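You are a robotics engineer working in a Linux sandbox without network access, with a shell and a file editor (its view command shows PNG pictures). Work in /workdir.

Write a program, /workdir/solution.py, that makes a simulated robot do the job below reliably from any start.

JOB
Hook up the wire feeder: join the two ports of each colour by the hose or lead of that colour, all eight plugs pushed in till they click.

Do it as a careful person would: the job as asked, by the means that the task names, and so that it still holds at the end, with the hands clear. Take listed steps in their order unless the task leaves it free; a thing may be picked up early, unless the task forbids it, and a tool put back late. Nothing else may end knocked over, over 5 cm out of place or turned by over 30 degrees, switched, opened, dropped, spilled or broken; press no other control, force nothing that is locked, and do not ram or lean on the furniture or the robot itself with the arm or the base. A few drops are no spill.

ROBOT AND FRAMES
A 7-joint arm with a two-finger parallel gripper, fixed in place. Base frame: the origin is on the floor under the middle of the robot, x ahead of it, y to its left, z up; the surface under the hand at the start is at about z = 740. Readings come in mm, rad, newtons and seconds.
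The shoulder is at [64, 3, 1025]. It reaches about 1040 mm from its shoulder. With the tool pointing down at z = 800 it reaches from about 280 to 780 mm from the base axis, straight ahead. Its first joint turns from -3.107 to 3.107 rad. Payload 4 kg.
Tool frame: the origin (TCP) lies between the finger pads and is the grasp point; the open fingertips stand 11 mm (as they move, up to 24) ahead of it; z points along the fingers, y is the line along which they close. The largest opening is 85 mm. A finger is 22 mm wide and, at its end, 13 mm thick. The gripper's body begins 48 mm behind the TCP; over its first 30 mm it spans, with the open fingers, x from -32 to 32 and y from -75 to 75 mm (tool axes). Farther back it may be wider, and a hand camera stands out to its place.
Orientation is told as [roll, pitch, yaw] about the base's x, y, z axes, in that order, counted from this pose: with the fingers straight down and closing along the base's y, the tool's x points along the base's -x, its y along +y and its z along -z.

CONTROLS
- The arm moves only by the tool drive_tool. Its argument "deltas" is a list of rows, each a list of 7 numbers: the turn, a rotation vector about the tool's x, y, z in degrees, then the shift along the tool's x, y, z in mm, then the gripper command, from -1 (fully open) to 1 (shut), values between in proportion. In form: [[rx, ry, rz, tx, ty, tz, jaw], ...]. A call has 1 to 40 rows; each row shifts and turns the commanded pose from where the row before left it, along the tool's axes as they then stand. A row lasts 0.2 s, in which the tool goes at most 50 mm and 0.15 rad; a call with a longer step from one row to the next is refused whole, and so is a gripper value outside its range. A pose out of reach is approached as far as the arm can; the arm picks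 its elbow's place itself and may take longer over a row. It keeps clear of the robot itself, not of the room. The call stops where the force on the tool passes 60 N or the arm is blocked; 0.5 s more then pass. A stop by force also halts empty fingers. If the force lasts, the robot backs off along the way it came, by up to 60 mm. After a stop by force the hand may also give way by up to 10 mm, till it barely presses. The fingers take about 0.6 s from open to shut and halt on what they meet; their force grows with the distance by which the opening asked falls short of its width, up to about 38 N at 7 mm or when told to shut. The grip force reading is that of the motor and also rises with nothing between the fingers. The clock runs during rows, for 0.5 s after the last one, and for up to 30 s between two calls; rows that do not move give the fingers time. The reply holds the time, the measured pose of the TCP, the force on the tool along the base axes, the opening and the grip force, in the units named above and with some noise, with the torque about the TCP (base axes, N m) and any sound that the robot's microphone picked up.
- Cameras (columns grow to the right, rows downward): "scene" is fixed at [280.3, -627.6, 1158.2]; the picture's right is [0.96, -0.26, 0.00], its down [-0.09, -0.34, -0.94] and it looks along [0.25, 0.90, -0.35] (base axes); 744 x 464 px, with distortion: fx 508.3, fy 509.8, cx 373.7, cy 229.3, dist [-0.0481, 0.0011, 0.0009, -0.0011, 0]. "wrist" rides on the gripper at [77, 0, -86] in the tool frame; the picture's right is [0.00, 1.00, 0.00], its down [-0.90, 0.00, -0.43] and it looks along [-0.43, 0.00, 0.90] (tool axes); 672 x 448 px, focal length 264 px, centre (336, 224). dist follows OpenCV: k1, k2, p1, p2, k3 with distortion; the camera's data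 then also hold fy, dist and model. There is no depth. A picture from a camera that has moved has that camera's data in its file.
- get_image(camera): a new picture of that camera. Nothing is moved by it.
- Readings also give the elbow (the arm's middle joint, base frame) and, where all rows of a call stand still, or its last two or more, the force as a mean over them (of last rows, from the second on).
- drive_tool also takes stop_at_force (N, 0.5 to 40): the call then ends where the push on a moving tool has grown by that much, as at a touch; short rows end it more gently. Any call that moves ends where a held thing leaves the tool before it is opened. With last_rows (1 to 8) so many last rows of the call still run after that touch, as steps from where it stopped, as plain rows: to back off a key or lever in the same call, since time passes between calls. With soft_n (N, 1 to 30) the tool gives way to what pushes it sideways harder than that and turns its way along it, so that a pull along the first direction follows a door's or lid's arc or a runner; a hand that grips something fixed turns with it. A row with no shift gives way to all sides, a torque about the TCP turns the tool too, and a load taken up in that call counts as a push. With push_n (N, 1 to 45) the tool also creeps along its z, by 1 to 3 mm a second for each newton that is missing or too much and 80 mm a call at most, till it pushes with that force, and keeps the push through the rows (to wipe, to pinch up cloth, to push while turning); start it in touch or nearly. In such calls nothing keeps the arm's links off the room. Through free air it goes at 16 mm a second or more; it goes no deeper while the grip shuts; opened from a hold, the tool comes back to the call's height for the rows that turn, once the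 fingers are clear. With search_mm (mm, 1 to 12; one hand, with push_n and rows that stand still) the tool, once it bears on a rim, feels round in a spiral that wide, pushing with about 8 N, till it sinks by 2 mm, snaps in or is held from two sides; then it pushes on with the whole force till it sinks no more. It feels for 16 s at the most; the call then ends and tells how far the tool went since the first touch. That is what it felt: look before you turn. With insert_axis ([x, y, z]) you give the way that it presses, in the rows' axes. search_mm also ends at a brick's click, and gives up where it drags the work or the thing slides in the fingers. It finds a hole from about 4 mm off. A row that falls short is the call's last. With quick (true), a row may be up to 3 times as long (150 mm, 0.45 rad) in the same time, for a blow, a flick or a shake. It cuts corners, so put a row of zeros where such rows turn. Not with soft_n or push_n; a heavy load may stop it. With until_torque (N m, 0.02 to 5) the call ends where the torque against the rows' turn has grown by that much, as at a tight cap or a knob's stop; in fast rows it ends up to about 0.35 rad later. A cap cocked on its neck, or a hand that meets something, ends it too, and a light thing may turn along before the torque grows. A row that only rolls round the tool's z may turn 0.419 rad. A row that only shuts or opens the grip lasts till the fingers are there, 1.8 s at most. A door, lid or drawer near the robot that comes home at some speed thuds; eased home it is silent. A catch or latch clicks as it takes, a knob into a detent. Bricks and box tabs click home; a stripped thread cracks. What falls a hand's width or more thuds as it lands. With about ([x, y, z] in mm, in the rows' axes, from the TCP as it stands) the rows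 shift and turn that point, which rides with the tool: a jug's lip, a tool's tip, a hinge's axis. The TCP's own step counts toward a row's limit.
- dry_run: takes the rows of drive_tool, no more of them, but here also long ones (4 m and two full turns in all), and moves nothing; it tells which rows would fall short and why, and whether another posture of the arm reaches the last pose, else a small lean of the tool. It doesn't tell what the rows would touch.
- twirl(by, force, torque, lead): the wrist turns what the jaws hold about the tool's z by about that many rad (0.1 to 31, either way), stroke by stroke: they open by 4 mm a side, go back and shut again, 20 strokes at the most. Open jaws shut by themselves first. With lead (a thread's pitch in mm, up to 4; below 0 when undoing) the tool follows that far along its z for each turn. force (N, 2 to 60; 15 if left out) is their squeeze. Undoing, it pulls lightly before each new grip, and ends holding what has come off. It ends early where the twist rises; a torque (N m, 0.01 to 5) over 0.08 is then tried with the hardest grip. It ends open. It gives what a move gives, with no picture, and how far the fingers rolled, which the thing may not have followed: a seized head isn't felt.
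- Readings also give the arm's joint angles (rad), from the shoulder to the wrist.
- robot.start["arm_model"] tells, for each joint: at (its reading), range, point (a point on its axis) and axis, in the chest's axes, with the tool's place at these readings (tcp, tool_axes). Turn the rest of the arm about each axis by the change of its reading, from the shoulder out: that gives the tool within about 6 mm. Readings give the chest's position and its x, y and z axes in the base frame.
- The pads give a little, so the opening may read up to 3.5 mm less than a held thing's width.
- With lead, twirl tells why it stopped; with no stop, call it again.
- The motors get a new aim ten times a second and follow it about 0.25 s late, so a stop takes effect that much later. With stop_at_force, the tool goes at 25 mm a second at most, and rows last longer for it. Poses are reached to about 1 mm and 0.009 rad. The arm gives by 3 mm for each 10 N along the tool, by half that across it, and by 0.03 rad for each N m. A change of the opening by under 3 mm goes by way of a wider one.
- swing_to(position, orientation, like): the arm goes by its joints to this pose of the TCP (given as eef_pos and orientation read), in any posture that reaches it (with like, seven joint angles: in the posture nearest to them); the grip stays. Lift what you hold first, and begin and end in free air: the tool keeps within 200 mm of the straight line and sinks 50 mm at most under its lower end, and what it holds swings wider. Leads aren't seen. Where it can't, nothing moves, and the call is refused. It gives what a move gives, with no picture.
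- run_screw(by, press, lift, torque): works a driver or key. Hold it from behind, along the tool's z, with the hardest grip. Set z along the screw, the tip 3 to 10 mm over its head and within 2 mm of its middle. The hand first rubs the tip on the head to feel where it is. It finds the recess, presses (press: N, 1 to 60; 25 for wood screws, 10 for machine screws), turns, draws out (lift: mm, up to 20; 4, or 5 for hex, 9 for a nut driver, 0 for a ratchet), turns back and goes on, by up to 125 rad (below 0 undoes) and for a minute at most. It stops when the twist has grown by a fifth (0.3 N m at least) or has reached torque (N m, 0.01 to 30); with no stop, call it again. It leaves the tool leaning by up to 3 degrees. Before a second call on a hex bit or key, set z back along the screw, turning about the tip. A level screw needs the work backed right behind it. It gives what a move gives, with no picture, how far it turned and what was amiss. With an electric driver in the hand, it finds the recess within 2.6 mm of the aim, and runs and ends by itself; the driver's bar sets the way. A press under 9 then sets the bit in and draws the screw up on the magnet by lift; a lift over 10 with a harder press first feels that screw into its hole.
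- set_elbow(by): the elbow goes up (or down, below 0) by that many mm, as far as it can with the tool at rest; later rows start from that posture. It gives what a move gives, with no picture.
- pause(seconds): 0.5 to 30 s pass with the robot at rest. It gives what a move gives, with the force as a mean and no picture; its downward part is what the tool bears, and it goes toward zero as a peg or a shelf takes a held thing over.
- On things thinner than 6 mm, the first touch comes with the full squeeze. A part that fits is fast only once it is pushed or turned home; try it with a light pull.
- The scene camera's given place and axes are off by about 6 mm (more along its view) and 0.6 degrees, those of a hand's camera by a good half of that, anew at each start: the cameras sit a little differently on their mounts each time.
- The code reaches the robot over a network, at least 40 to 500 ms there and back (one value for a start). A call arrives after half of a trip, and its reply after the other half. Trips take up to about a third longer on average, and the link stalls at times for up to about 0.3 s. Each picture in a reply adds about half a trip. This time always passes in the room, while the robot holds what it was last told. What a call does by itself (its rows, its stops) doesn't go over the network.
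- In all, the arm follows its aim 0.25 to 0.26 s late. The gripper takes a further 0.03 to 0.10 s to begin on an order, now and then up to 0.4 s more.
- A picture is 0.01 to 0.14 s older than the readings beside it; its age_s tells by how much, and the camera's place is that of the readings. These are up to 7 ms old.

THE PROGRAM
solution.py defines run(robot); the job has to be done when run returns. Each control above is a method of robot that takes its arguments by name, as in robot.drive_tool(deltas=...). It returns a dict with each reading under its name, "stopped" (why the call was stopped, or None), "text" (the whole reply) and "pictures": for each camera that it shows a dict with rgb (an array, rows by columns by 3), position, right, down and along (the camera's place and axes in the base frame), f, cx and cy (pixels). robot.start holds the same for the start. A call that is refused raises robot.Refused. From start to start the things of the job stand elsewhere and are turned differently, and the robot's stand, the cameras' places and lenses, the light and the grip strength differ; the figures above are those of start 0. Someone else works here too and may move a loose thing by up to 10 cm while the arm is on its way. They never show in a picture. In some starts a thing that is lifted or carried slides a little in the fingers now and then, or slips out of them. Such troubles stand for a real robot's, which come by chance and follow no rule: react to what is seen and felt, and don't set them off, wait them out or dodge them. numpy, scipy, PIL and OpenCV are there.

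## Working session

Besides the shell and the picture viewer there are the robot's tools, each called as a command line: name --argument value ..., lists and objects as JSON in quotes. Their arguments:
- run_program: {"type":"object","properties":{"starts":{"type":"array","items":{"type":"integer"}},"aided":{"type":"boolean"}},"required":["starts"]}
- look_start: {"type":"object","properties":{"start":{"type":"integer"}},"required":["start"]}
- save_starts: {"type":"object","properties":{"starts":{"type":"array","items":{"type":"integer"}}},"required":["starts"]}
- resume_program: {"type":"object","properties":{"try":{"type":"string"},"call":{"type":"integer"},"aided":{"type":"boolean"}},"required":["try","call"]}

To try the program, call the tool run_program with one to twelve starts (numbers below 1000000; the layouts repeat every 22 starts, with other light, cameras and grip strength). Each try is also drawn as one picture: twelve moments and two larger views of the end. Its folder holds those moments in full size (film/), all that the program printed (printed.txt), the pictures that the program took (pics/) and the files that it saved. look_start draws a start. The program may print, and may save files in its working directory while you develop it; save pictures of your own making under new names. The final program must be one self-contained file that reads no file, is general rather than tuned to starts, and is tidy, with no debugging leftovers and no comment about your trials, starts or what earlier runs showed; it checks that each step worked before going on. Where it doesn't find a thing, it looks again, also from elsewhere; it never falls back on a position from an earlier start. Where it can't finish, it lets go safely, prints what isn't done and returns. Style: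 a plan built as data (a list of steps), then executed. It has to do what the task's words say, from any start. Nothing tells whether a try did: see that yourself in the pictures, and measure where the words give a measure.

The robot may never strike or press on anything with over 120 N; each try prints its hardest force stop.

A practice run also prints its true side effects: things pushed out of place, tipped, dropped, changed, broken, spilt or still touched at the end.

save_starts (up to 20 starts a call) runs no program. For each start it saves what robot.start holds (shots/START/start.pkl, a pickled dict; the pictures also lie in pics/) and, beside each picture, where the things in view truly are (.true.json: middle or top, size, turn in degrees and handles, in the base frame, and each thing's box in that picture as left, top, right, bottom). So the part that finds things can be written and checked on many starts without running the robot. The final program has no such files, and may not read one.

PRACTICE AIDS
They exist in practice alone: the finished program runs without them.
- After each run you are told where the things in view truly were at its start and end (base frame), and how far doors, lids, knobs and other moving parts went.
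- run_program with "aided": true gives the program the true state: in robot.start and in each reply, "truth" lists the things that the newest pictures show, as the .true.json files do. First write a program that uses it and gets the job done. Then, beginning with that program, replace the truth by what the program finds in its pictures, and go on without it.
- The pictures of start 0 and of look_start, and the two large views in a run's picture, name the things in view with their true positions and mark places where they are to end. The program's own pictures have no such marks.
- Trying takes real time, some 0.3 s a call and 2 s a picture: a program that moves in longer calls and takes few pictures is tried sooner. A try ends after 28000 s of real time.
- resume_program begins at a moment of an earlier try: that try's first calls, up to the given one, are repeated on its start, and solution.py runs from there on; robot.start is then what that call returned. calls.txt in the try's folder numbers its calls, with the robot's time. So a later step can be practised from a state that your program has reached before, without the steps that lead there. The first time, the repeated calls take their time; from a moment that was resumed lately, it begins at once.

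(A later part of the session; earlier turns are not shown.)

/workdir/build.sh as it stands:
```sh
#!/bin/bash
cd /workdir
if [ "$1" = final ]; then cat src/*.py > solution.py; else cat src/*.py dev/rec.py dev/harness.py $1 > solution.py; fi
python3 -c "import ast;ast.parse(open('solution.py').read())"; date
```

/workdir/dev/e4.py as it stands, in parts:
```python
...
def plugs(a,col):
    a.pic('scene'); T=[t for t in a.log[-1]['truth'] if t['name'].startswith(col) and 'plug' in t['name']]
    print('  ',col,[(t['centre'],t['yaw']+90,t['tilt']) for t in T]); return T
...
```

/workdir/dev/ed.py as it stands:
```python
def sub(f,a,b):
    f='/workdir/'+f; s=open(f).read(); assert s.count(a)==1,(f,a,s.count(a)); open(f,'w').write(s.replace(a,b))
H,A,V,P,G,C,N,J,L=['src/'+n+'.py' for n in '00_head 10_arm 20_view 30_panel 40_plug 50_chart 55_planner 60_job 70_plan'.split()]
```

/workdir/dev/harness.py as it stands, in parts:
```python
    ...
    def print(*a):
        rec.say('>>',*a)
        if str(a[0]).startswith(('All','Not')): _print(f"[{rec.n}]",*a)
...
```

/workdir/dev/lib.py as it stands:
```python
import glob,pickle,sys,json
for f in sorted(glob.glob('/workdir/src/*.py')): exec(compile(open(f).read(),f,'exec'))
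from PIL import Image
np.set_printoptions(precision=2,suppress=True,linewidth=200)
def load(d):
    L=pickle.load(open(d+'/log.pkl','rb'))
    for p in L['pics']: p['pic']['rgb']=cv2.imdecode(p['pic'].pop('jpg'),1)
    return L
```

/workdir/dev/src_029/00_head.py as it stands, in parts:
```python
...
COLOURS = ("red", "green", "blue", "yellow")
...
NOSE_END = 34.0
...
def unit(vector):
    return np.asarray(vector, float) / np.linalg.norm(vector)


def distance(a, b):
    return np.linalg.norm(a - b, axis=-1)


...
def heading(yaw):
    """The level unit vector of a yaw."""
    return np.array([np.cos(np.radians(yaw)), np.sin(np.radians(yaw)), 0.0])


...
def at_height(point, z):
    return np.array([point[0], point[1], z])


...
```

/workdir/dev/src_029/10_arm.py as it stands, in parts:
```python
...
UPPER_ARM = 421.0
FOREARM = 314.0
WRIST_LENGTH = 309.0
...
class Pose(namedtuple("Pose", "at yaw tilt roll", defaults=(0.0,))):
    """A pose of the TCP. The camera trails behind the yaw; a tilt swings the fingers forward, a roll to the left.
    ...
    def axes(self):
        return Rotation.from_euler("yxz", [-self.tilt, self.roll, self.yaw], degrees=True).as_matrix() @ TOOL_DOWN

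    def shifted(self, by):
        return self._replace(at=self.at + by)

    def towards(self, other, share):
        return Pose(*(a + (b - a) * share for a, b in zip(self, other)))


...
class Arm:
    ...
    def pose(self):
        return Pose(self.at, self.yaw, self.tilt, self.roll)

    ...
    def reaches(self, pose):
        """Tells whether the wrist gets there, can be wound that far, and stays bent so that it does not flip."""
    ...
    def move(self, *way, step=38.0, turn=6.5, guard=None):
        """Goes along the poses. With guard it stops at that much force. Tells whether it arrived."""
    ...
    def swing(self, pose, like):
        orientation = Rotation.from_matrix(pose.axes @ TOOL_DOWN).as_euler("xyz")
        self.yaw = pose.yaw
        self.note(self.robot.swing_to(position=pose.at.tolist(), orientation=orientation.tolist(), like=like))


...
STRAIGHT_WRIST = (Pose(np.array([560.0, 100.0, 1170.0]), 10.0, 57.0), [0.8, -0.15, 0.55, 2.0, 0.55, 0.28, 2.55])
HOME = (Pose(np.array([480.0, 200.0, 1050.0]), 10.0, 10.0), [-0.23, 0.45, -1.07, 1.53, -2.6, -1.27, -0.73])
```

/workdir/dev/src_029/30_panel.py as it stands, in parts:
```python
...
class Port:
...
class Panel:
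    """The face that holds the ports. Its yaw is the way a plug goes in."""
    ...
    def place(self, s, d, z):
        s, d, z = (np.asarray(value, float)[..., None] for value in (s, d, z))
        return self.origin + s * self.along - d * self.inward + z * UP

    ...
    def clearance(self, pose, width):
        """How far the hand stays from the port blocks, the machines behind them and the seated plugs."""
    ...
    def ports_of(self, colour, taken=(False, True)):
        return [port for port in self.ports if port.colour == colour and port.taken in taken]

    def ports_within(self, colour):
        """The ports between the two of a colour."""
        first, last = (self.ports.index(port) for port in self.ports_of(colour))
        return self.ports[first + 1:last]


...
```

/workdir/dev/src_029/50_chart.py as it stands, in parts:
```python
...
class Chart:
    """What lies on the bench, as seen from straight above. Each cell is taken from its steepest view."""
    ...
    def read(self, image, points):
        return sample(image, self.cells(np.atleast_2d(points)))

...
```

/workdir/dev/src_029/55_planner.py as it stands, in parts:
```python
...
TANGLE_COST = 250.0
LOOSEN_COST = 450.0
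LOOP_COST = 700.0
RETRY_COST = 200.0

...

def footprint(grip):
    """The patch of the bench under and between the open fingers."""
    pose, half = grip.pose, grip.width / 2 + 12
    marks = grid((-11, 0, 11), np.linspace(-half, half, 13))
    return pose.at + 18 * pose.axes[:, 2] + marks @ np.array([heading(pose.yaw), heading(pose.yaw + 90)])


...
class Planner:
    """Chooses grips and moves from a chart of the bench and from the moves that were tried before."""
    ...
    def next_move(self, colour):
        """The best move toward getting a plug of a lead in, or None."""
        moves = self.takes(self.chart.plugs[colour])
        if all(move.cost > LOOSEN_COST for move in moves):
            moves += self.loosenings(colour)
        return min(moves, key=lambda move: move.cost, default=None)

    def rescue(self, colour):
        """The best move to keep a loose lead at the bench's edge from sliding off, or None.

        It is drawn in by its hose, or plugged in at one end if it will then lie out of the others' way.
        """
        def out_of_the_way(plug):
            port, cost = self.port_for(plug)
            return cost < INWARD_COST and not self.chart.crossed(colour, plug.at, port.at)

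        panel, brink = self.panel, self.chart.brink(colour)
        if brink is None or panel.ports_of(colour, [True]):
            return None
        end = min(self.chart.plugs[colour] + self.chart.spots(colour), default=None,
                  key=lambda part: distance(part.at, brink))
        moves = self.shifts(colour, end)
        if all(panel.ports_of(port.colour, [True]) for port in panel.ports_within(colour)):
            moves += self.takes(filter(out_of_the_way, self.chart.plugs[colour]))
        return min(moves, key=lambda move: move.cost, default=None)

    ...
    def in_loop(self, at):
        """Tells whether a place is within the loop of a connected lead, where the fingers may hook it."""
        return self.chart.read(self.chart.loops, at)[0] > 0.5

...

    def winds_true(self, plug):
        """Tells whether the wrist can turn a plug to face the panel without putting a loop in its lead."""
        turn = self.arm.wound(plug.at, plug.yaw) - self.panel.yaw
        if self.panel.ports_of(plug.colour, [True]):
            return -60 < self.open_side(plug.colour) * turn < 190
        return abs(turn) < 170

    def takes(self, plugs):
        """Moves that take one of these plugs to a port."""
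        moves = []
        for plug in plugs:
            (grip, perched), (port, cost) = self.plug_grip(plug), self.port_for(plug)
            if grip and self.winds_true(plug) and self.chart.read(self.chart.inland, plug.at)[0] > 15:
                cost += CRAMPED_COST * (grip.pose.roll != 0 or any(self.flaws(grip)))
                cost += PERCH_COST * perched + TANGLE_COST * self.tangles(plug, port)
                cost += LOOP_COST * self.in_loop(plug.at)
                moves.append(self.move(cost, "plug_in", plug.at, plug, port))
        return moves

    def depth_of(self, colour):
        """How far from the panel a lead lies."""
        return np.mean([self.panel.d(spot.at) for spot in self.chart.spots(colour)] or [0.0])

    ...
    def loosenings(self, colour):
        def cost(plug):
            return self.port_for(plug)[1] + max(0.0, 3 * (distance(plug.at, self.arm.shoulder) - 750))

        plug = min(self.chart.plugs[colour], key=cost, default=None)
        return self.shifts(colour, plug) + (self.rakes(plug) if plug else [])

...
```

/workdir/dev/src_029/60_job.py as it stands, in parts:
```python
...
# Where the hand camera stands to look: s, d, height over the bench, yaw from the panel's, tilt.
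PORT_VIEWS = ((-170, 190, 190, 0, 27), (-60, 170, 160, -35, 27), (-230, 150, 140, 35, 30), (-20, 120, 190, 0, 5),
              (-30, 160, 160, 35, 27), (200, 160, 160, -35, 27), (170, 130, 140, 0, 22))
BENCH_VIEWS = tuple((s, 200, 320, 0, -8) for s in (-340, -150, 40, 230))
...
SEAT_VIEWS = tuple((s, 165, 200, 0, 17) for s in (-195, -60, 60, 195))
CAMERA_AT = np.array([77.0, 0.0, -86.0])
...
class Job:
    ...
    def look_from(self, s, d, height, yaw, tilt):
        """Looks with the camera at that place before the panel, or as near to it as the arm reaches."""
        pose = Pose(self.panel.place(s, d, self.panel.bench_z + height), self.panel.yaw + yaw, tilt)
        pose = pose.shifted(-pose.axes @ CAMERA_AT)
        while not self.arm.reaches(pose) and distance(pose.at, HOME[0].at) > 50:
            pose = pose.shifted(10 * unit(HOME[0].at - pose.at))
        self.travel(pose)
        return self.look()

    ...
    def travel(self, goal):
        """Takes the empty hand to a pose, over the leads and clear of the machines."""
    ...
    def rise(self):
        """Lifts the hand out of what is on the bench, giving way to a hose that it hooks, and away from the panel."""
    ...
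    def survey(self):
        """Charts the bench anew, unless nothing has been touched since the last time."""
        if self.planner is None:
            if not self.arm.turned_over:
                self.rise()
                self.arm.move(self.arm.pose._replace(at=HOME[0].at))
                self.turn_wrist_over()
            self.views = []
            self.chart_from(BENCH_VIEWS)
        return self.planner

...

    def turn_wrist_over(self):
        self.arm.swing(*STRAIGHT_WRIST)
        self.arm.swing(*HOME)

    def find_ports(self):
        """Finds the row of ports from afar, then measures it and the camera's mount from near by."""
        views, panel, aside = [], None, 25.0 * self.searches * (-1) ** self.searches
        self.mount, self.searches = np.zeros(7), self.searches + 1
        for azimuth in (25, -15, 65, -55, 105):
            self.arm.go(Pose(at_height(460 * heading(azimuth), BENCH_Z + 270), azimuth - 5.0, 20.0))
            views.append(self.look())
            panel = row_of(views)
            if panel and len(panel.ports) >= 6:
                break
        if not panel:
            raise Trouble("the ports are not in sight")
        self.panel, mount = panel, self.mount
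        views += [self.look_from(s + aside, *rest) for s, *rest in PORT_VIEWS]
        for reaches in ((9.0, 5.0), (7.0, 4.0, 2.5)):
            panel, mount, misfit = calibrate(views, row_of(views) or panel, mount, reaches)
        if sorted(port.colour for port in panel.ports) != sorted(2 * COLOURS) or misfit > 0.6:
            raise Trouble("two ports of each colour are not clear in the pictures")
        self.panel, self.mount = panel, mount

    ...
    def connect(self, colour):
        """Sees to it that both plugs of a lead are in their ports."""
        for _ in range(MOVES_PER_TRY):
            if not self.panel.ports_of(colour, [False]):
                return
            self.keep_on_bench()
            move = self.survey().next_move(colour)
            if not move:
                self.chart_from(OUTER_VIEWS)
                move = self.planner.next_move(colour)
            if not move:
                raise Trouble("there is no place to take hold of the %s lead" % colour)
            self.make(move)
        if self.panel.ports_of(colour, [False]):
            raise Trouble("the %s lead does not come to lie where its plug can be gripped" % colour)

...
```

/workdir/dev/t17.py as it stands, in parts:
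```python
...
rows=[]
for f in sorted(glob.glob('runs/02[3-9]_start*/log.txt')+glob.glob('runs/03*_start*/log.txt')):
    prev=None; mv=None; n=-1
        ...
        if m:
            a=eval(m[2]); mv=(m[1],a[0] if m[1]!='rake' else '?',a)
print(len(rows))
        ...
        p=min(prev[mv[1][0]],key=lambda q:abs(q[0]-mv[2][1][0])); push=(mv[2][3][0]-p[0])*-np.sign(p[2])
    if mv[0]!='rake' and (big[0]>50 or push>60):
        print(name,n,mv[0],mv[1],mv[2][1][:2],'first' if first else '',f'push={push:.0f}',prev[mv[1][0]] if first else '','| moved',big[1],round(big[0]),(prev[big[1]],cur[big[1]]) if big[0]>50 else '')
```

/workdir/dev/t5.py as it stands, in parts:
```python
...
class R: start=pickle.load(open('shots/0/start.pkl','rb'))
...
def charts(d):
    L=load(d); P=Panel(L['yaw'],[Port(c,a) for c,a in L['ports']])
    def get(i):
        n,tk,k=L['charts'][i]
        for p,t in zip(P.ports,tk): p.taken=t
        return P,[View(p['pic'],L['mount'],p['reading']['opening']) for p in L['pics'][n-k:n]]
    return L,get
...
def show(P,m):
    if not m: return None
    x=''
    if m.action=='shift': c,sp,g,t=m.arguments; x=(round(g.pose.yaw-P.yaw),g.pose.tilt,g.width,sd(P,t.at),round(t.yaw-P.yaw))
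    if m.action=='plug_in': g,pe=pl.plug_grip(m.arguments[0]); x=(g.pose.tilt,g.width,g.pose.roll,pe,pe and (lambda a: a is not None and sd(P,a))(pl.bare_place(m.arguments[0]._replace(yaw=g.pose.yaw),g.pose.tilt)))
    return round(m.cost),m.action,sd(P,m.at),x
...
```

```bash
cd /workdir && ls runs | cut -c1-3 | uniq -c | tr '\n' ' '; echo; sed -e "s#runs/02\[3-9\]_start#runs/0[012][0-9]_start#" -e "s/if mv\[0\]!='rake' and (big\[0\]>50 or push>60)/if big[0]>70/" -e "s/mv\[2\]\[1\]\[:2\]/str(mv[2])[:60]/" -e "s/a=eval(m\[2\])/a=eval(m[2].replace('array',''))/" dev/t17.py > dev/t17b.py; python3 dev/t17b.py 2>&1 | sed 's/, /,/g' | cut -c1-260; grep -l 'Not done' runs/0[12]*/log.txt | tr '\n' ' '
```

```text
      1 002       1 004       1 005       1 006       1 007      12 008       4 009       4 010       2 011       1 012       3 013       2 014       2 015       1 016       1 017       1 018       1 019       6 020      12 021      12 022      12 023      12 024      10 025      12 026      12 027      12 028      12 029 
1302
020_start12 1 rake ? ((-19,40,748.9),(-19,21,766.2))  push=0  | moved r 122 ([(280,112,90),(-19,40,-60)],[(402,108,90),(88,101,-84)])
020_start7 0 rake ? ((95,63,748.7),(95,41,766.0))  push=0  | moved r 72 ([(95,63,-102),(399,-14,72)],[(162,90,-114)])
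021_start11 0 rake ? ((107,46,749.2),(107,23,766.8))  push=0  | moved r 72 ([(107,46,-102),(411,-36,72)],[(177,61,-114)])
023_start53 0 plug_in green ('green',(-419,10,749.8),'->',(-159,0,780.8)) first push=260 [(-419,10,-78),(-108,42,90)] | moved r 194 ([(407,78,90),(96,63,-84)],[(289,85,-90),(601,75,90)])
025_start90 0 plug_in green ('green',(-388,12,748.7),'->',(-159,0,779.7)) first push=229 [(-388,12,-84),(-75,26,90)] | moved r 81 ([(395,75,96),(85,33,-78)],[(163,56,-84),(477,86,96)])
025_start90 5 plug_in red ('red',(310,167,748.7),'->',(166,0,779.7))  push=0  | moved b 140 ([(452,178,96),(87,106,-78)],[(-23,193,-114),(323,45,66)])
027_start103 0 plug_in red ('red',(315,56,749.3),'->',(166,0,780.3)) first push=149 [(1,34,-84),(315,56,90)] | moved g 200 ([(-91,34,84),(-403,68,-96)],[(-291,42,84),(-604,62,-90)])
028_start176 1 plug_in red ('red',(320,121,748.6),'->',(166,0,779.6))  push=0  | moved b 102 ([(477,71,78),(110,119,-90)],[(3,143,-102),(375,75,84)])
029_start180 1 plug_in red ('red',(306,192,749.8),'->',(166,0,780.8))  push=0  | moved b 113 ([(436,189,90),(67,139,-78)],[(285,27,48),(-44,162,-90)])
029_start185 0 plug_in green ('green',(-419,11,749.2),'->',(-159,0,780.2)) first push=260 [(-109,43,96),(-419,11,-78)] | moved r 198 ([(408,77,90),(96,63,-84)],[(294,63,-84),(606,67,90)])
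runs/015_start21/log.txt runs/020_start0/log.txt runs/020_start2/log.txt runs/021_start11/log.txt runs/022_start13/log.txt runs/026_start107/log.txt runs/027_start165/log.txt runs/029_start183/log.txt 
```

```bash
cd /workdir && cat dev/t5.py; head -30 dev/t3.py; ls runs/02[5-9]*/log.pkl | wc -l
```

```text
# offline: planner on logged charts
exec(open('dev/lib.py').read())
import time
class R: start=pickle.load(open('shots/0/start.pkl','rb'))
arm=Arm(R)
def charts(d):
    L=load(d); P=Panel(L['yaw'],[Port(c,a) for c,a in L['ports']])
    def get(i):
        n,tk,k=L['charts'][i]
        for p,t in zip(P.ports,tk): p.taken=t
        return P,[View(p['pic'],L['mount'],p['reading']['opening']) for p in L['pics'][n-k:n]]
    return L,get
def sd(P,at): return (round(float(P.s(at))),round(float(P.d(at))))
def show(P,m):
    if not m: return None
    x=''
    if m.action=='shift': c,sp,g,t=m.arguments; x=(round(g.pose.yaw-P.yaw),g.pose.tilt,g.width,sd(P,t.at),round(t.yaw-P.yaw))
    if m.action=='plug_in': g,pe=pl.plug_grip(m.arguments[0]); x=(g.pose.tilt,g.width,g.pose.roll,pe,pe and (lambda a: a is not None and sd(P,a))(pl.bare_place(m.arguments[0]._replace(yaw=g.pose.yaw),g.pose.tilt)))
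    return round(m.cost),m.action,sd(P,m.at),x
if __name__=='__main__':
  for a in sys.argv[1:]:
    d,i=a.split(':'); L,get=charts('runs/'+d); P,V=get(int(i)); pl=Planner(arm,Chart(P,V),[])
    print(a,[int(has_plug(V,P,p)) for p in P.ports],[int(p.taken) for p in P.ports])
    for c in COLOURS:
        if P.ports_of(c,[False]): t=time.time(); m=pl.next_move(c); print('  ',c,show(P,m),round(time.time()-t,1))
exec(open('dev/lib.py').read())
import time
def draw(C):
    im=np.zeros(C.inland.shape+(3,),np.uint8); im[C.inland>0]=(90,80,60)
    for c,rgb in zip(COLOURS,[(255,60,60),(60,220,60),(80,120,255),(255,240,0)]):
        im[C.layers[c]]=rgb
        for p in C.plugs[c]:
            a,b=C.cells(np.array([p.at,p.at+34*heading(p.yaw)])).round().astype(int); cv2.line(im,tuple(a.tolist()),tuple(b.tolist()),(255,255,255),1)
        for p in C.spots(c):
            a=C.cells(p.at).round().astype(int); cv2.circle(im,tuple(a.tolist()),1,(255,0,255),-1)
    return im[::-1]
def truth_plugs(T):
    r=[]
    for t in T or []:
        if 'plug' in t['name']:
            p=Plug(t['name'].split()[0],np.array(t['centre'],float),t['yaw']+90,t['tilt']-90); r.append(p.changed(np.array([-4.5,0,0,0,0])))
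    return r
def err(p,T):
    T=[t for t in T if t.colour==p.colour]
    if not T: return None
    t=min(T,key=lambda t:distance(t.at,p.at)); return np.r_[(p.at-t.at)@t.axes,wrap(p.yaw-t.yaw),p.pitch-t.pitch]
if __name__=='__main__':
  ims=[]
  for d in ['runs/010_start6','runs/010_start21']:
    L=load(d); V=[View(p['pic'],np.zeros(7),p['reading']['opening']) for p in L['pics']]
    P,m,e=calibrate(V[:8],row_of([r for v in V[:8] for r in find_rings(v)]))
    for v in V: v.remount(m)
    t=time.time(); C=Chart(P,V[8:]); print(time.time()-t); ims.append(draw(C))
    T=[q for p in L['pics'] for q in truth_plugs(p['truth'])]
    for c in COLOURS:
51
```

```bash
cd /workdir && cat dev/lib.py | head -8; cat > dev/t18.py <<'E'
# offline: takes with the push they give to the ends of other leads
exec(open('dev/t5.py').read().split("if __name__")[0])
def miss(pl,plug,port):
    ch=pl.chart
    tails=[o for o in ch.plugs[plug.colour] if o is not plug]
    push=(plug.at-port.at)@heading(plug.yaw)
    if not tails or push<0: return 999,push
    t=tails[0]; way=t.at+np.outer(np.linspace(0,push+NOSE_END,40),heading(t.yaw))
    ds=[distance(way,q.at+NOSE_END*heading(q.yaw)).min() for c in COLOURS if c!=plug.colour and len(ch.plugs[c])==2 for q in ch.plugs[c] if heading(q.yaw)@heading(t.yaw)<-0.7]
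    return min(ds,default=999),push
for a in sys.argv[1:]:
    d,i=a.split(':')
    try: L,get=charts('runs/'+d)
    except FileNotFoundError: continue
    P,V=get(int(i)); pl=Planner(arm,Chart(P,V),[])
    order=sorted(COLOURS,key=lambda e:(len(P.ports_within(e)),pl.depth_of(e)))
    print(a,'layout',int(d.split('start')[1])%22,order[:2])
    for c in order[:2]:
        ms=pl.takes(pl.chart.plugs[c]); lo=min(pl.loosenings(c),key=lambda m:m.cost,default=None)
        print('   ',c,[(show(P,m),np.round(miss(pl,*m.arguments)).tolist()) for m in ms],show(P,lo))
E
python3 dev/t18.py $(for s in 028_start176 028_start177 028_start178 028_start179 029_start180 028_start181 029_start182 029_start184 029_start185 029_start186 028_start187 028_start166 029_start167 029_start168 029_start169 028_start170 029_start171 029_start172 028_start173 029_start174 028_start175; do echo $s:0; done) | sed 's/, /,/g; s/False/F/g; s/\.0//g'
```

```text
import glob,pickle,sys,json
for f in sorted(glob.glob('/workdir/src/*.py')): exec(compile(open(f).read(),f,'exec'))
from PIL import Image
np.set_printoptions(precision=2,suppress=True,linewidth=200)
def load(d):
    L=pickle.load(open(d+'/log.pkl','rb'))
    for p in L['pics']: p['pic']['rgb']=cv2.imdecode(p['pic'].pop('jpg'),1)
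    return L
028_start176:0 layout 0 ['red','green']
    red [((23,'plug_in',(-47,64),(12,58,0,F,F)),[206,149])] (542,'shift',(-9,50),(69,22,20,(-6,99),72))
    green [((129,'plug_in',(-305,98),(12,28,0,F,F)),[65,109]),((0,'plug_in',(-3,167),(12,28,0,F,F)),[378,115])] (497,'shift',(-43,159),(-81,12,22,(-32,130),-81))
028_start177:0 layout 1 ['green','red']
    green [((169,'plug_in',(-386,14),(12,28,0,F,F)),[76,212]),((0,'plug_in',(-84,97),(12,28,0,F,F)),[309,22])] (515,'shift',(-126,88),(101,12,22,(-137,117),101))
    red [((103,'plug_in',(264,107),(12,28,0,F,F)),[67,73]),((19,'plug_in',(-41,170),(12,28,0,F,F)),[346,162])] (507,'shift',(7,162),(-96,12,22,(-27,170),-96))
028_start178:0 layout 2 ['green','red']
    green [((165,'plug_in',(-388,13),(12,26,0,F,F)),[2,227])] (671,'shift',(-277,25),(90,30,20,(-290,115),90))
    red [((166,'plug_in',(395,75),(22,28,0,F,F)),[20,235])] (571,'shift',(178,54),(-73,22,20,(107,147),-73))
028_start179:0 layout 3 ['green','red']
    green [((165,'plug_in',(-381,15),(12,28,0,F,F)),[50,214]),((0,'plug_in',(-75,80),(12,28,0,F,F)),[345,27])] (506,'shift',(-113,73),(-86,12,22,(-36,120),-86))
    red [((108,'plug_in',(280,62),(12,58,0,F,F)),[53,113])] (591,'rake',(8,41),'')
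029_start180:0 layout 4 ['red','green']
    red [((0,'plug_in',(8,76),(12,28,0,F,F)),[286,62]),((128,'plug_in',(320,111),(12,28,0,F,F)),[121,164])] (499,'shift',(46,83),(-77,12,22,(22,124),-77))
    green [((31,'plug_in',(59,195),(12,28,0,F,F)),[212,198]),((100,'plug_in',(-238,104),(12,28,0,F,F)),[70,43])] (501,'shift',(18,183),(-75,12,22,(61,197),-78))
028_start181:0 layout 5 ['green','red']
    green [((156,'plug_in',(-366,28),(12,28,0,F,F)),[6,197]),((0,'plug_in',(-58,69),(5,26,0,F,F)),[423,35])] (517,'shift',(-94,65),(-87,12,22,(-114,108),-87))
    red [((143,'plug_in',(353,56),(22,28,0,F,F)),[8,180]),((0,'plug_in',(38,80),(12,28,0,F,F)),[477,50])] (516,'shift',(74,80),(-88,12,22,(-61,125),-88))
029_start182:0 layout 6 ['green','red']
    green [((632,'plug_in',(-416,-20),(12,58,8,F,F)),[159,256])] (622,'rake',(-151,31),'')
    red [((38,'plug_in',(-67,210),(12,28,0,F,F)),[241,212]),((100,'plug_in',(226,99),(12,28,0,F,F)),[166,14])] (493,'shift',(-32,198),(-108,12,22,(-34,169),-105))
029_start184:0 layout 8 ['red','green']
    red [((0,'plug_in',(26,76),(5,28,0,F,F)),[485,77]),((337,'plug_in',(327,-11),(12,58,-8,F,F)),[52,156])] (496,'shift',(62,69),(79,12,22,(66,114),79))
    green [((147,'plug_in',(-350,161),(12,28,0,F,F)),[77,191]),((0,'plug_in',(-41,160),(12,28,0,F,F)),[380,45])] (496,'shift',(-80,161),(-93,12,22,(-75,131),-93))
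029_start185:0 layout 9 ['green','red']
    green [((182,'plug_in',(-419,11),(12,28,0,F,F)),[3,253])] (550,'rake',(-109,43),'')
    red [((172,'plug_in',(408,77),(22,28,0,F,F)),[3,241]),((200,'plug_in',(96,63),(12,26,0,F,F)),[999,-15])] (513,'shift',(133,68),(-83,12,22,(31,133),-83))
029_start186:0 layout 10 ['green','red']
    green [((163,'plug_in',(-384,55),(12,28,0,F,F)),[26,225]),((0,'plug_in',(-72,55),(5,58,0,F,F)),[455,14])] (529,'shift',(-109,57),(85,12,52,(-113,117),85))
    red [((0,'plug_in',(27,81),(12,28,0,F,F)),[421,61]),((137,'plug_in',(343,61),(12,28,0,F,F)),[26,169])] (494,'shift',(64,81),(94,12,22,(60,110),94))
028_start187:0 layout 11 ['red','green']
    red [((200,'plug_in',(108,46),(12,58,8,F,F)),[999,-10])] (550,'rake',(108,46),'')
    green [((148,'plug_in',(-350,22),(12,28,0,F,F)),[29,182]),((0,'plug_in',(-43,69),(5,26,0,F,F)),[479,50])] (501,'shift',(-84,66),(-86,12,22,(-84,111),-86))
028_start166:0 layout 12 ['red','green']
    red [((209,'plug_in',(-26,40),(12,58,8,F,F)),[595,103]),((111,'plug_in',(284,87),(12,28,0,F,F)),[80,127])] (547,'shift',(32,54),(-76,22,20,(48,119),-76))
    green [((20,'plug_in',(45,166),(12,28,0,F,F)),[220,93]),((105,'plug_in',(-259,226),(12,28,0,F,F)),[169,145])] (498,'shift',(5,175),(-104,12,22,(3,145),-104))
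029_start167:0 layout 13 ['red','green']
    red [((175,'plug_in',(414,83),(22,26,0,F,F)),[52,255]),((200,'plug_in',(104,50),(12,58,8,F,F)),[999,-26])] (524,'shift',(144,57),(-77,12,20,(26,155),-77))
    green [((148,'plug_in',(-352,88),(12,28,0,F,F)),[28,193]),((0,'plug_in',(-42,82),(12,28,0,F,F)),[324,35])] (496,'shift',(-81,85),(86,12,22,(-83,115),86))
029_start168:0 layout 14 ['red','green']
    red [((0,'plug_in',(20,81),(12,28,0,F,F)),[309,77]),((133,'plug_in',(330,42),(12,28,0,F,F)),[65,159])] (494,'shift',(57,78),(-90,12,22,(65,108),-90))
    green [((274,'plug_in',(-342,62),(12,28,0,True,(-342,94))),[50,142]),((0,'plug_in',(-53,181),(12,28,0,F,F)),[302,104])] (500,'shift',(-93,164),(109,12,22,(-92,141),100))
029_start169:0 layout 15 ['red','green']
    red [((124,'plug_in',(315,56),(12,26,0,F,F)),[3,149])] (587,'rake',(37,39),'')
    green [((173,'plug_in',(-403,68),(12,28,0,F,F)),[3,250])] (582,'shift',(-153,45),(79,30,52,(6,150),79))
028_start170:0 layout 16 ['green','red']
    green [((159,'plug_in',(-374,46),(12,28,0,F,F)),[20,209]),((0,'plug_in',(-63,69),(5,26,0,F,F)),[488,23])] (503,'shift',(-106,68),(90,12,22,(-111,113),90))
    red [((200,'plug_in',(37,53),(12,58,8,F,F)),[409,45]),((142,'plug_in',(350,76),(12,28,0,F,F)),[23,183])] (504,'shift',(76,59),(-79,12,20,(74,119),-79))
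029_start171:0 layout 17 ['red','green']
    red [((170,'plug_in',(408,8),(12,28,0,F,F)),[90,239])] (689,'rake',(201,30),'')
    green [((13,'plug_in',(31,178),(12,28,0,F,F)),[210,152]),((231,'plug_in',(-272,113),(12,28,0,True,(-267,141))),[65,87])] (497,'shift',(-8,170),(99,12,22,(-19,198),99))
029_start172:0 layout 18 ['red','green']
    red [((373,'plug_in',(407,-14),(30,28,0,F,F)),[14,234])] (550,'rake',(99,53),'')
    green [((151,'plug_in',(-360,64),(12,28,0,F,F)),[23,194]),((0,'plug_in',(-48,79),(12,28,0,F,F)),[373,38])] (522,'shift',(-91,80),(89,12,22,(-15,200),89))
028_start173:0 layout 19 ['red','green']
    red [((143,'plug_in',(353,84),(12,28,0,F,F)),[21,187]),((0,'plug_in',(40,76),(12,28,0,F,F)),[633,40])] (493,'shift',(76,80),(100,12,22,(69,109),100))
    green [((32,'plug_in',(75,169),(12,28,0,F,F)),[238,122]),((100,'plug_in',(-236,199),(12,28,0,F,F)),[118,77])] (496,'shift',(36,176),(-104,12,22,(35,146),-104))
029_start174:0 layout 20 ['green','red']
    green [((120,'plug_in',(-289,105),(12,28,0,F,F)),[100,105]),((125,'plug_in',(15,162),(12,28,0,True,(47,130))),[310,132])] (599,'shift',(-92,150),(84,12,22,(-9,215),84))
    red [((100,'plug_in',(234,129),(12,28,0,F,F)),[118,39]),((34,'plug_in',(-71,194),(12,28,0,F,F)),[265,196])] (609,'shift',(-34,187),(80,12,22,(-33,217),80))
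028_start175:0 layout 21 ['red','green']
    red [((200,'plug_in',(73,55),(12,58,8,F,F)),[458,26]),((160,'plug_in',(380,-21),(12,58,0,F,F)),[2,210])] (532,'shift',(113,49),(82,22,52,(116,108),82))
    green [((147,'plug_in',(-346,25),(12,28,0,F,F)),[13,178]),((0,'plug_in',(-39,67),(12,58,0,F,F)),[380,53])] (519,'shift',(-80,64),(91,12,20,(-90,109),91))
```

```bash
cd /workdir && python3 - <<'E'
exec(open('dev/ed.py').read())
# shoves
sub(N,"LOOSEN_COST = 450.0\n","LOOSEN_COST = 450.0\nSHOVE_COST = 550.0\n")
sub(N,"""    def winds_true(self, plug):""","""    def shoves(self, plug, port):
        \"\"\"Tells whether a lead's other plug would run head-on into a loose lead and send it to the bench's edge.\"\"\"
        plugs, push = self.chart.plugs, (plug.at - port.at) @ heading(plug.yaw)
        loose = [colour for colour in COLOURS if colour != plug.colour and not self.panel.ports_of(colour, [True])]
        offsets = [(other.at - tail.at) @ tail.axes for tail in plugs[plug.colour] if tail is not plug
                   for colour in loose for other in plugs[colour]]
        return any(0 < ahead < push + NOSE_END and abs(aside) < 25 for ahead, aside, _ in offsets)

    def winds_true(self, plug):""")
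sub(N,"""                cost += LOOP_COST * self.in_loop(plug.at)
""","""                cost += SHOVE_COST * self.shoves(plug, port) + LOOP_COST * self.in_loop(plug.at)
""")
# catching up
sub(N,"""    def rescue(self, colour):""","""    def catch_up(self, colours):
        \"\"\"The best easy move for leads that had to be passed over and may have come free, or None.\"\"\"
        moves = self.takes(plug for colour in colours for plug in self.chart.plugs[colour])
        return cheapest(move for move in moves if move.cost < LOOSEN_COST)

    def rescue(self, colour):""")
s=open(N).read(); assert s.count("return min(moves, key=lambda move: move.cost, default=None)")==2
open(N,'w').write(s.replace("return min(moves, key=lambda move: move.cost, default=None)","return cheapest(moves)"))
sub(N,"""def footprint(grip):""","""def cheapest(moves):
    return min(moves, key=lambda move: move.cost, default=None)


def footprint(grip):""")
sub(J,"""            move = self.survey().next_move(colour)
            if not move:
                self.chart_from""","""            move = self.survey().catch_up(self.order[:self.order.index(colour)]) or self.planner.next_move(colour)
            if not move:
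                self.chart_from""")
# the wrist
sub(J,"""PORT_VIEWS = ((-170, 190, 190, 0, 27), (-60, 170, 160, -35, 27), (-230,""","""PORT_VIEWS = ((-60, 170, 160, -35, 27), (-170, 190, 190, 0, 27), (-230,""")
sub(J,"""            pose = pose.shifted(10 * unit(HOME[0].at - pose.at))
        self.travel(pose)""","""            pose = pose.shifted(10 * unit(HOME[0].at - pose.at))
        self.turn_wrist_over()
        self.travel(pose)""")
sub(J,"""            if not self.arm.turned_over:
                self.rise()
                self.arm.move(self.arm.pose._replace(at=HOME[0].at))
                self.turn_wrist_over()
""","")
sub(J,"""    def turn_wrist_over(self):
        self.arm.swing(*STRAIGHT_WRIST)
        self.arm.swing(*HOME)
""","""    def turn_wrist_over(self):
        \"\"\"Turns the wrist over: at the start, and whenever it has flipped back on a way.\"\"\"
        arm = self.arm
        if not arm.turned_over:
            if self.panel:
                self.rise()
                arm.move(arm.pose._replace(at=HOME[0].at))
            arm.swing(*STRAIGHT_WRIST)
            arm.swing(*HOME)
""")
sub(J,"""        self.mount, self.searches = np.zeros(7), self.searches + 1
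""","""        self.mount, self.searches = np.zeros(7), self.searches + 1
        self.turn_wrist_over()
""")
E
awk 'length>120{print FILENAME": "FNR": "length}' src/*.py
cat > dev/t19.py <<'E'
# offline: where the shove cost changes the choice
exec(open('dev/t5.py').read().split("if __name__")[0])
for d in sorted(glob.glob(sys.argv[1])):
    try: L,get=charts(d)
    except FileNotFoundError: continue
    for i,(n,tk,k) in enumerate(L['charts']):
        if sum(tk)>4: continue
        P,V=get(i); pl=Planner(arm,Chart(P,V),[])
        order=sorted(COLOURS,key=lambda e:(len(P.ports_within(e)),pl.depth_of(e)))
        todo=[c for c in order if P.ports_of(c,[False])]
        if any(len(P.ports_of(c,[False]))==1 for c in todo): continue
        c=todo[0]; SHOVE_COST=0; a=cheapest(pl.takes(pl.chart.plugs[c]))
        if a and pl.shoves(*a.arguments):
            SHOVE_COST=550; print(d[5:],int(d.split('start')[1])%22,i,c,show(P,a),'=>',show(P,pl.next_move(c)),flush=True)
E
(python3 dev/t19.py 'runs/028_start*' > /tmp/a.txt & python3 dev/t19.py 'runs/029_start*' > /tmp/b.txt; wait); cat /tmp/a.txt /tmp/b.txt | sed 's/, /,/g; s/False/F/g; s/\.0//g'
```

```text
028_start166 12 8 yellow (169,'plug_in',(-477,84),(12,28,0,F,F)) => (549,'shift',(-183,117),(78,12,22,(-136,199),78))
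028_start169 15 0 red (124,'plug_in',(315,56),(12,26,0,F,F)) => (587,'rake',(37,39),'')
028_start175 21 0 red (160,'plug_in',(380,-21),(12,58,0,F,F)) => (200,'plug_in',(73,55),(12,58,8,F,F))
028_start178 2 0 green (165,'plug_in',(-388,13),(12,26,0,F,F)) => (671,'shift',(-277,25),(90,30,20,(-290,115),90))
029_start169 15 0 red (124,'plug_in',(315,56),(12,26,0,F,F)) => (587,'rake',(37,39),'')
029_start172 18 0 red (373,'plug_in',(407,-14),(30,28,0,F,F)) => (550,'rake',(99,53),'')
029_start185 9 0 green (182,'plug_in',(-419,11),(12,28,0,F,F)) => (550,'rake',(-109,43),'')
```

```bash
cd /workdir && cat > dev/t20.py <<'E'
# offline: least bend of the wrist on the ways between the viewpoints, for several panels
exec(open('dev/t5.py').read().split("if __name__")[0])
def bend(pose):
    f=pose.axes[:,2]; w=pose.at-WRIST_LENGTH*f-arm.shoulder; s=np.linalg.norm(w)
    return np.degrees(np.arccos(f@w/s)-np.arccos(min(1,(s*s+FOREARM**2-UPPER_ARM**2)/(2*s*FOREARM))))
S=np.array([-239,-159,-86,-28,30,88,166,226])
for name,yaw,o in(('0',0,(653,199)),('near',0,(603,199)),('near+50',0,(603,249)),('45',45,(532,320)),('45near',45,(497,285))):
    P=Panel(yaw,[Port('red',np.array([*o,780])+s*heading(yaw+90)) for s in S])
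    def pose(s,d,h,y,t):
        p=Pose(P.place(s,d,740+h),yaw+y,t); p=p.shifted(-p.axes@CAMERA_AT)
        while not arm.reaches(p) and distance(p.at,HOME[0].at)>50: p=p.shifted(10*unit(HOME[0].at-p.at))
        return p
    for nm,ps in(('ports',[Pose(at_height(460*heading(25),1010),20,20)]+[pose(*v) for v in PORT_VIEWS]),('seat',[pose(*v) for v in SEAT_VIEWS]),('bench',[pose(*v) for v in BENCH_VIEWS])):
        print(name,nm,[round(min(bend(a.towards(b,s)) for s in np.linspace(0,1,11))) for a,b in zip(ps,ps[1:])], [round(min(P.clearance(a.towards(b,s),85.) for s in np.linspace(0,1,11))) for a,b in zip(ps,ps[1:])])
E
python3 dev/t20.py
```

```text
0 ports [23, 12, 8, 11, 13, 13, 38] [38, 38, 17, 10, 10, 29, 13]
0 seat [30, 33, 39] [53, 53, 53]
0 bench [76, 76, 80] [82, 82, 82]
near ports [20, 8, 5, 8, 8, 8, 34] [38, 38, 29, 10, 10, 29, 13]
near seat [25, 28, 35] [53, 53, 53]
near bench [72, 72, 75] [82, 82, 82]
near+50 ports [24, 9, 5, 8, 10, 10, 40] [38, 38, 42, 10, 10, 29, 13]
near+50 seat [26, 31, 39] [53, 53, 53]
near+50 bench [71, 72, 78] [82, 82, 82]
45 ports [9, 9, 24, 33, 21, 4, 13] [38, 38, 17, 10, 10, 29, 13]
45 seat [31, 27, 27] [53, 53, 53]
45 bench [78, 73, 73] [82, 82, 82]
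45near ports [8, 8, 21, 29, 18, 0, 8] [45, 45, 17, 10, 10, 29, 13]
45near seat [27, 23, 23] [53, 53, 53]
45near bench [73, 70, 69] [82, 82, 82]
```

```bash
cd /workdir && python3 - <<'E'
exec(open('dev/ed.py').read())
sub(J,"(200, 160, 160, -35, 27), (170, 130, 140, 0, 22))","(170, 130, 140, 0, 22), (200, 160, 160, -35, 27))")
E
python3 dev/t20.py | grep ports; ./build.sh; cp -r src dev/src_030; python3 -c "
print([(s,s%22) for s in (183,200,207,213,216,219,210,222,229,235,205,204)])"
```

```text
0 ports [23, 12, 8, 11, 13, 13, 38] [38, 38, 17, 10, 10, 13, 13]
near ports [20, 8, 5, 8, 8, 8, 34] [38, 38, 29, 10, 10, 13, 13]
near+50 ports [24, 9, 5, 8, 10, 10, 40] [38, 38, 42, 10, 10, 13, 13]
45 ports [9, 9, 24, 33, 21, 11, 13] [38, 38, 17, 10, 10, 13, 13]
45near ports [8, 8, 21, 29, 18, 6, 8] [45, 45, 17, 10, 10, 13, 13]
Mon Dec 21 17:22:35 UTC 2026
[(183, 7), (200, 2), (207, 9), (213, 15), (216, 18), (219, 21), (210, 12), (222, 2), (229, 9), (235, 15), (205, 7), (204, 6)]
```

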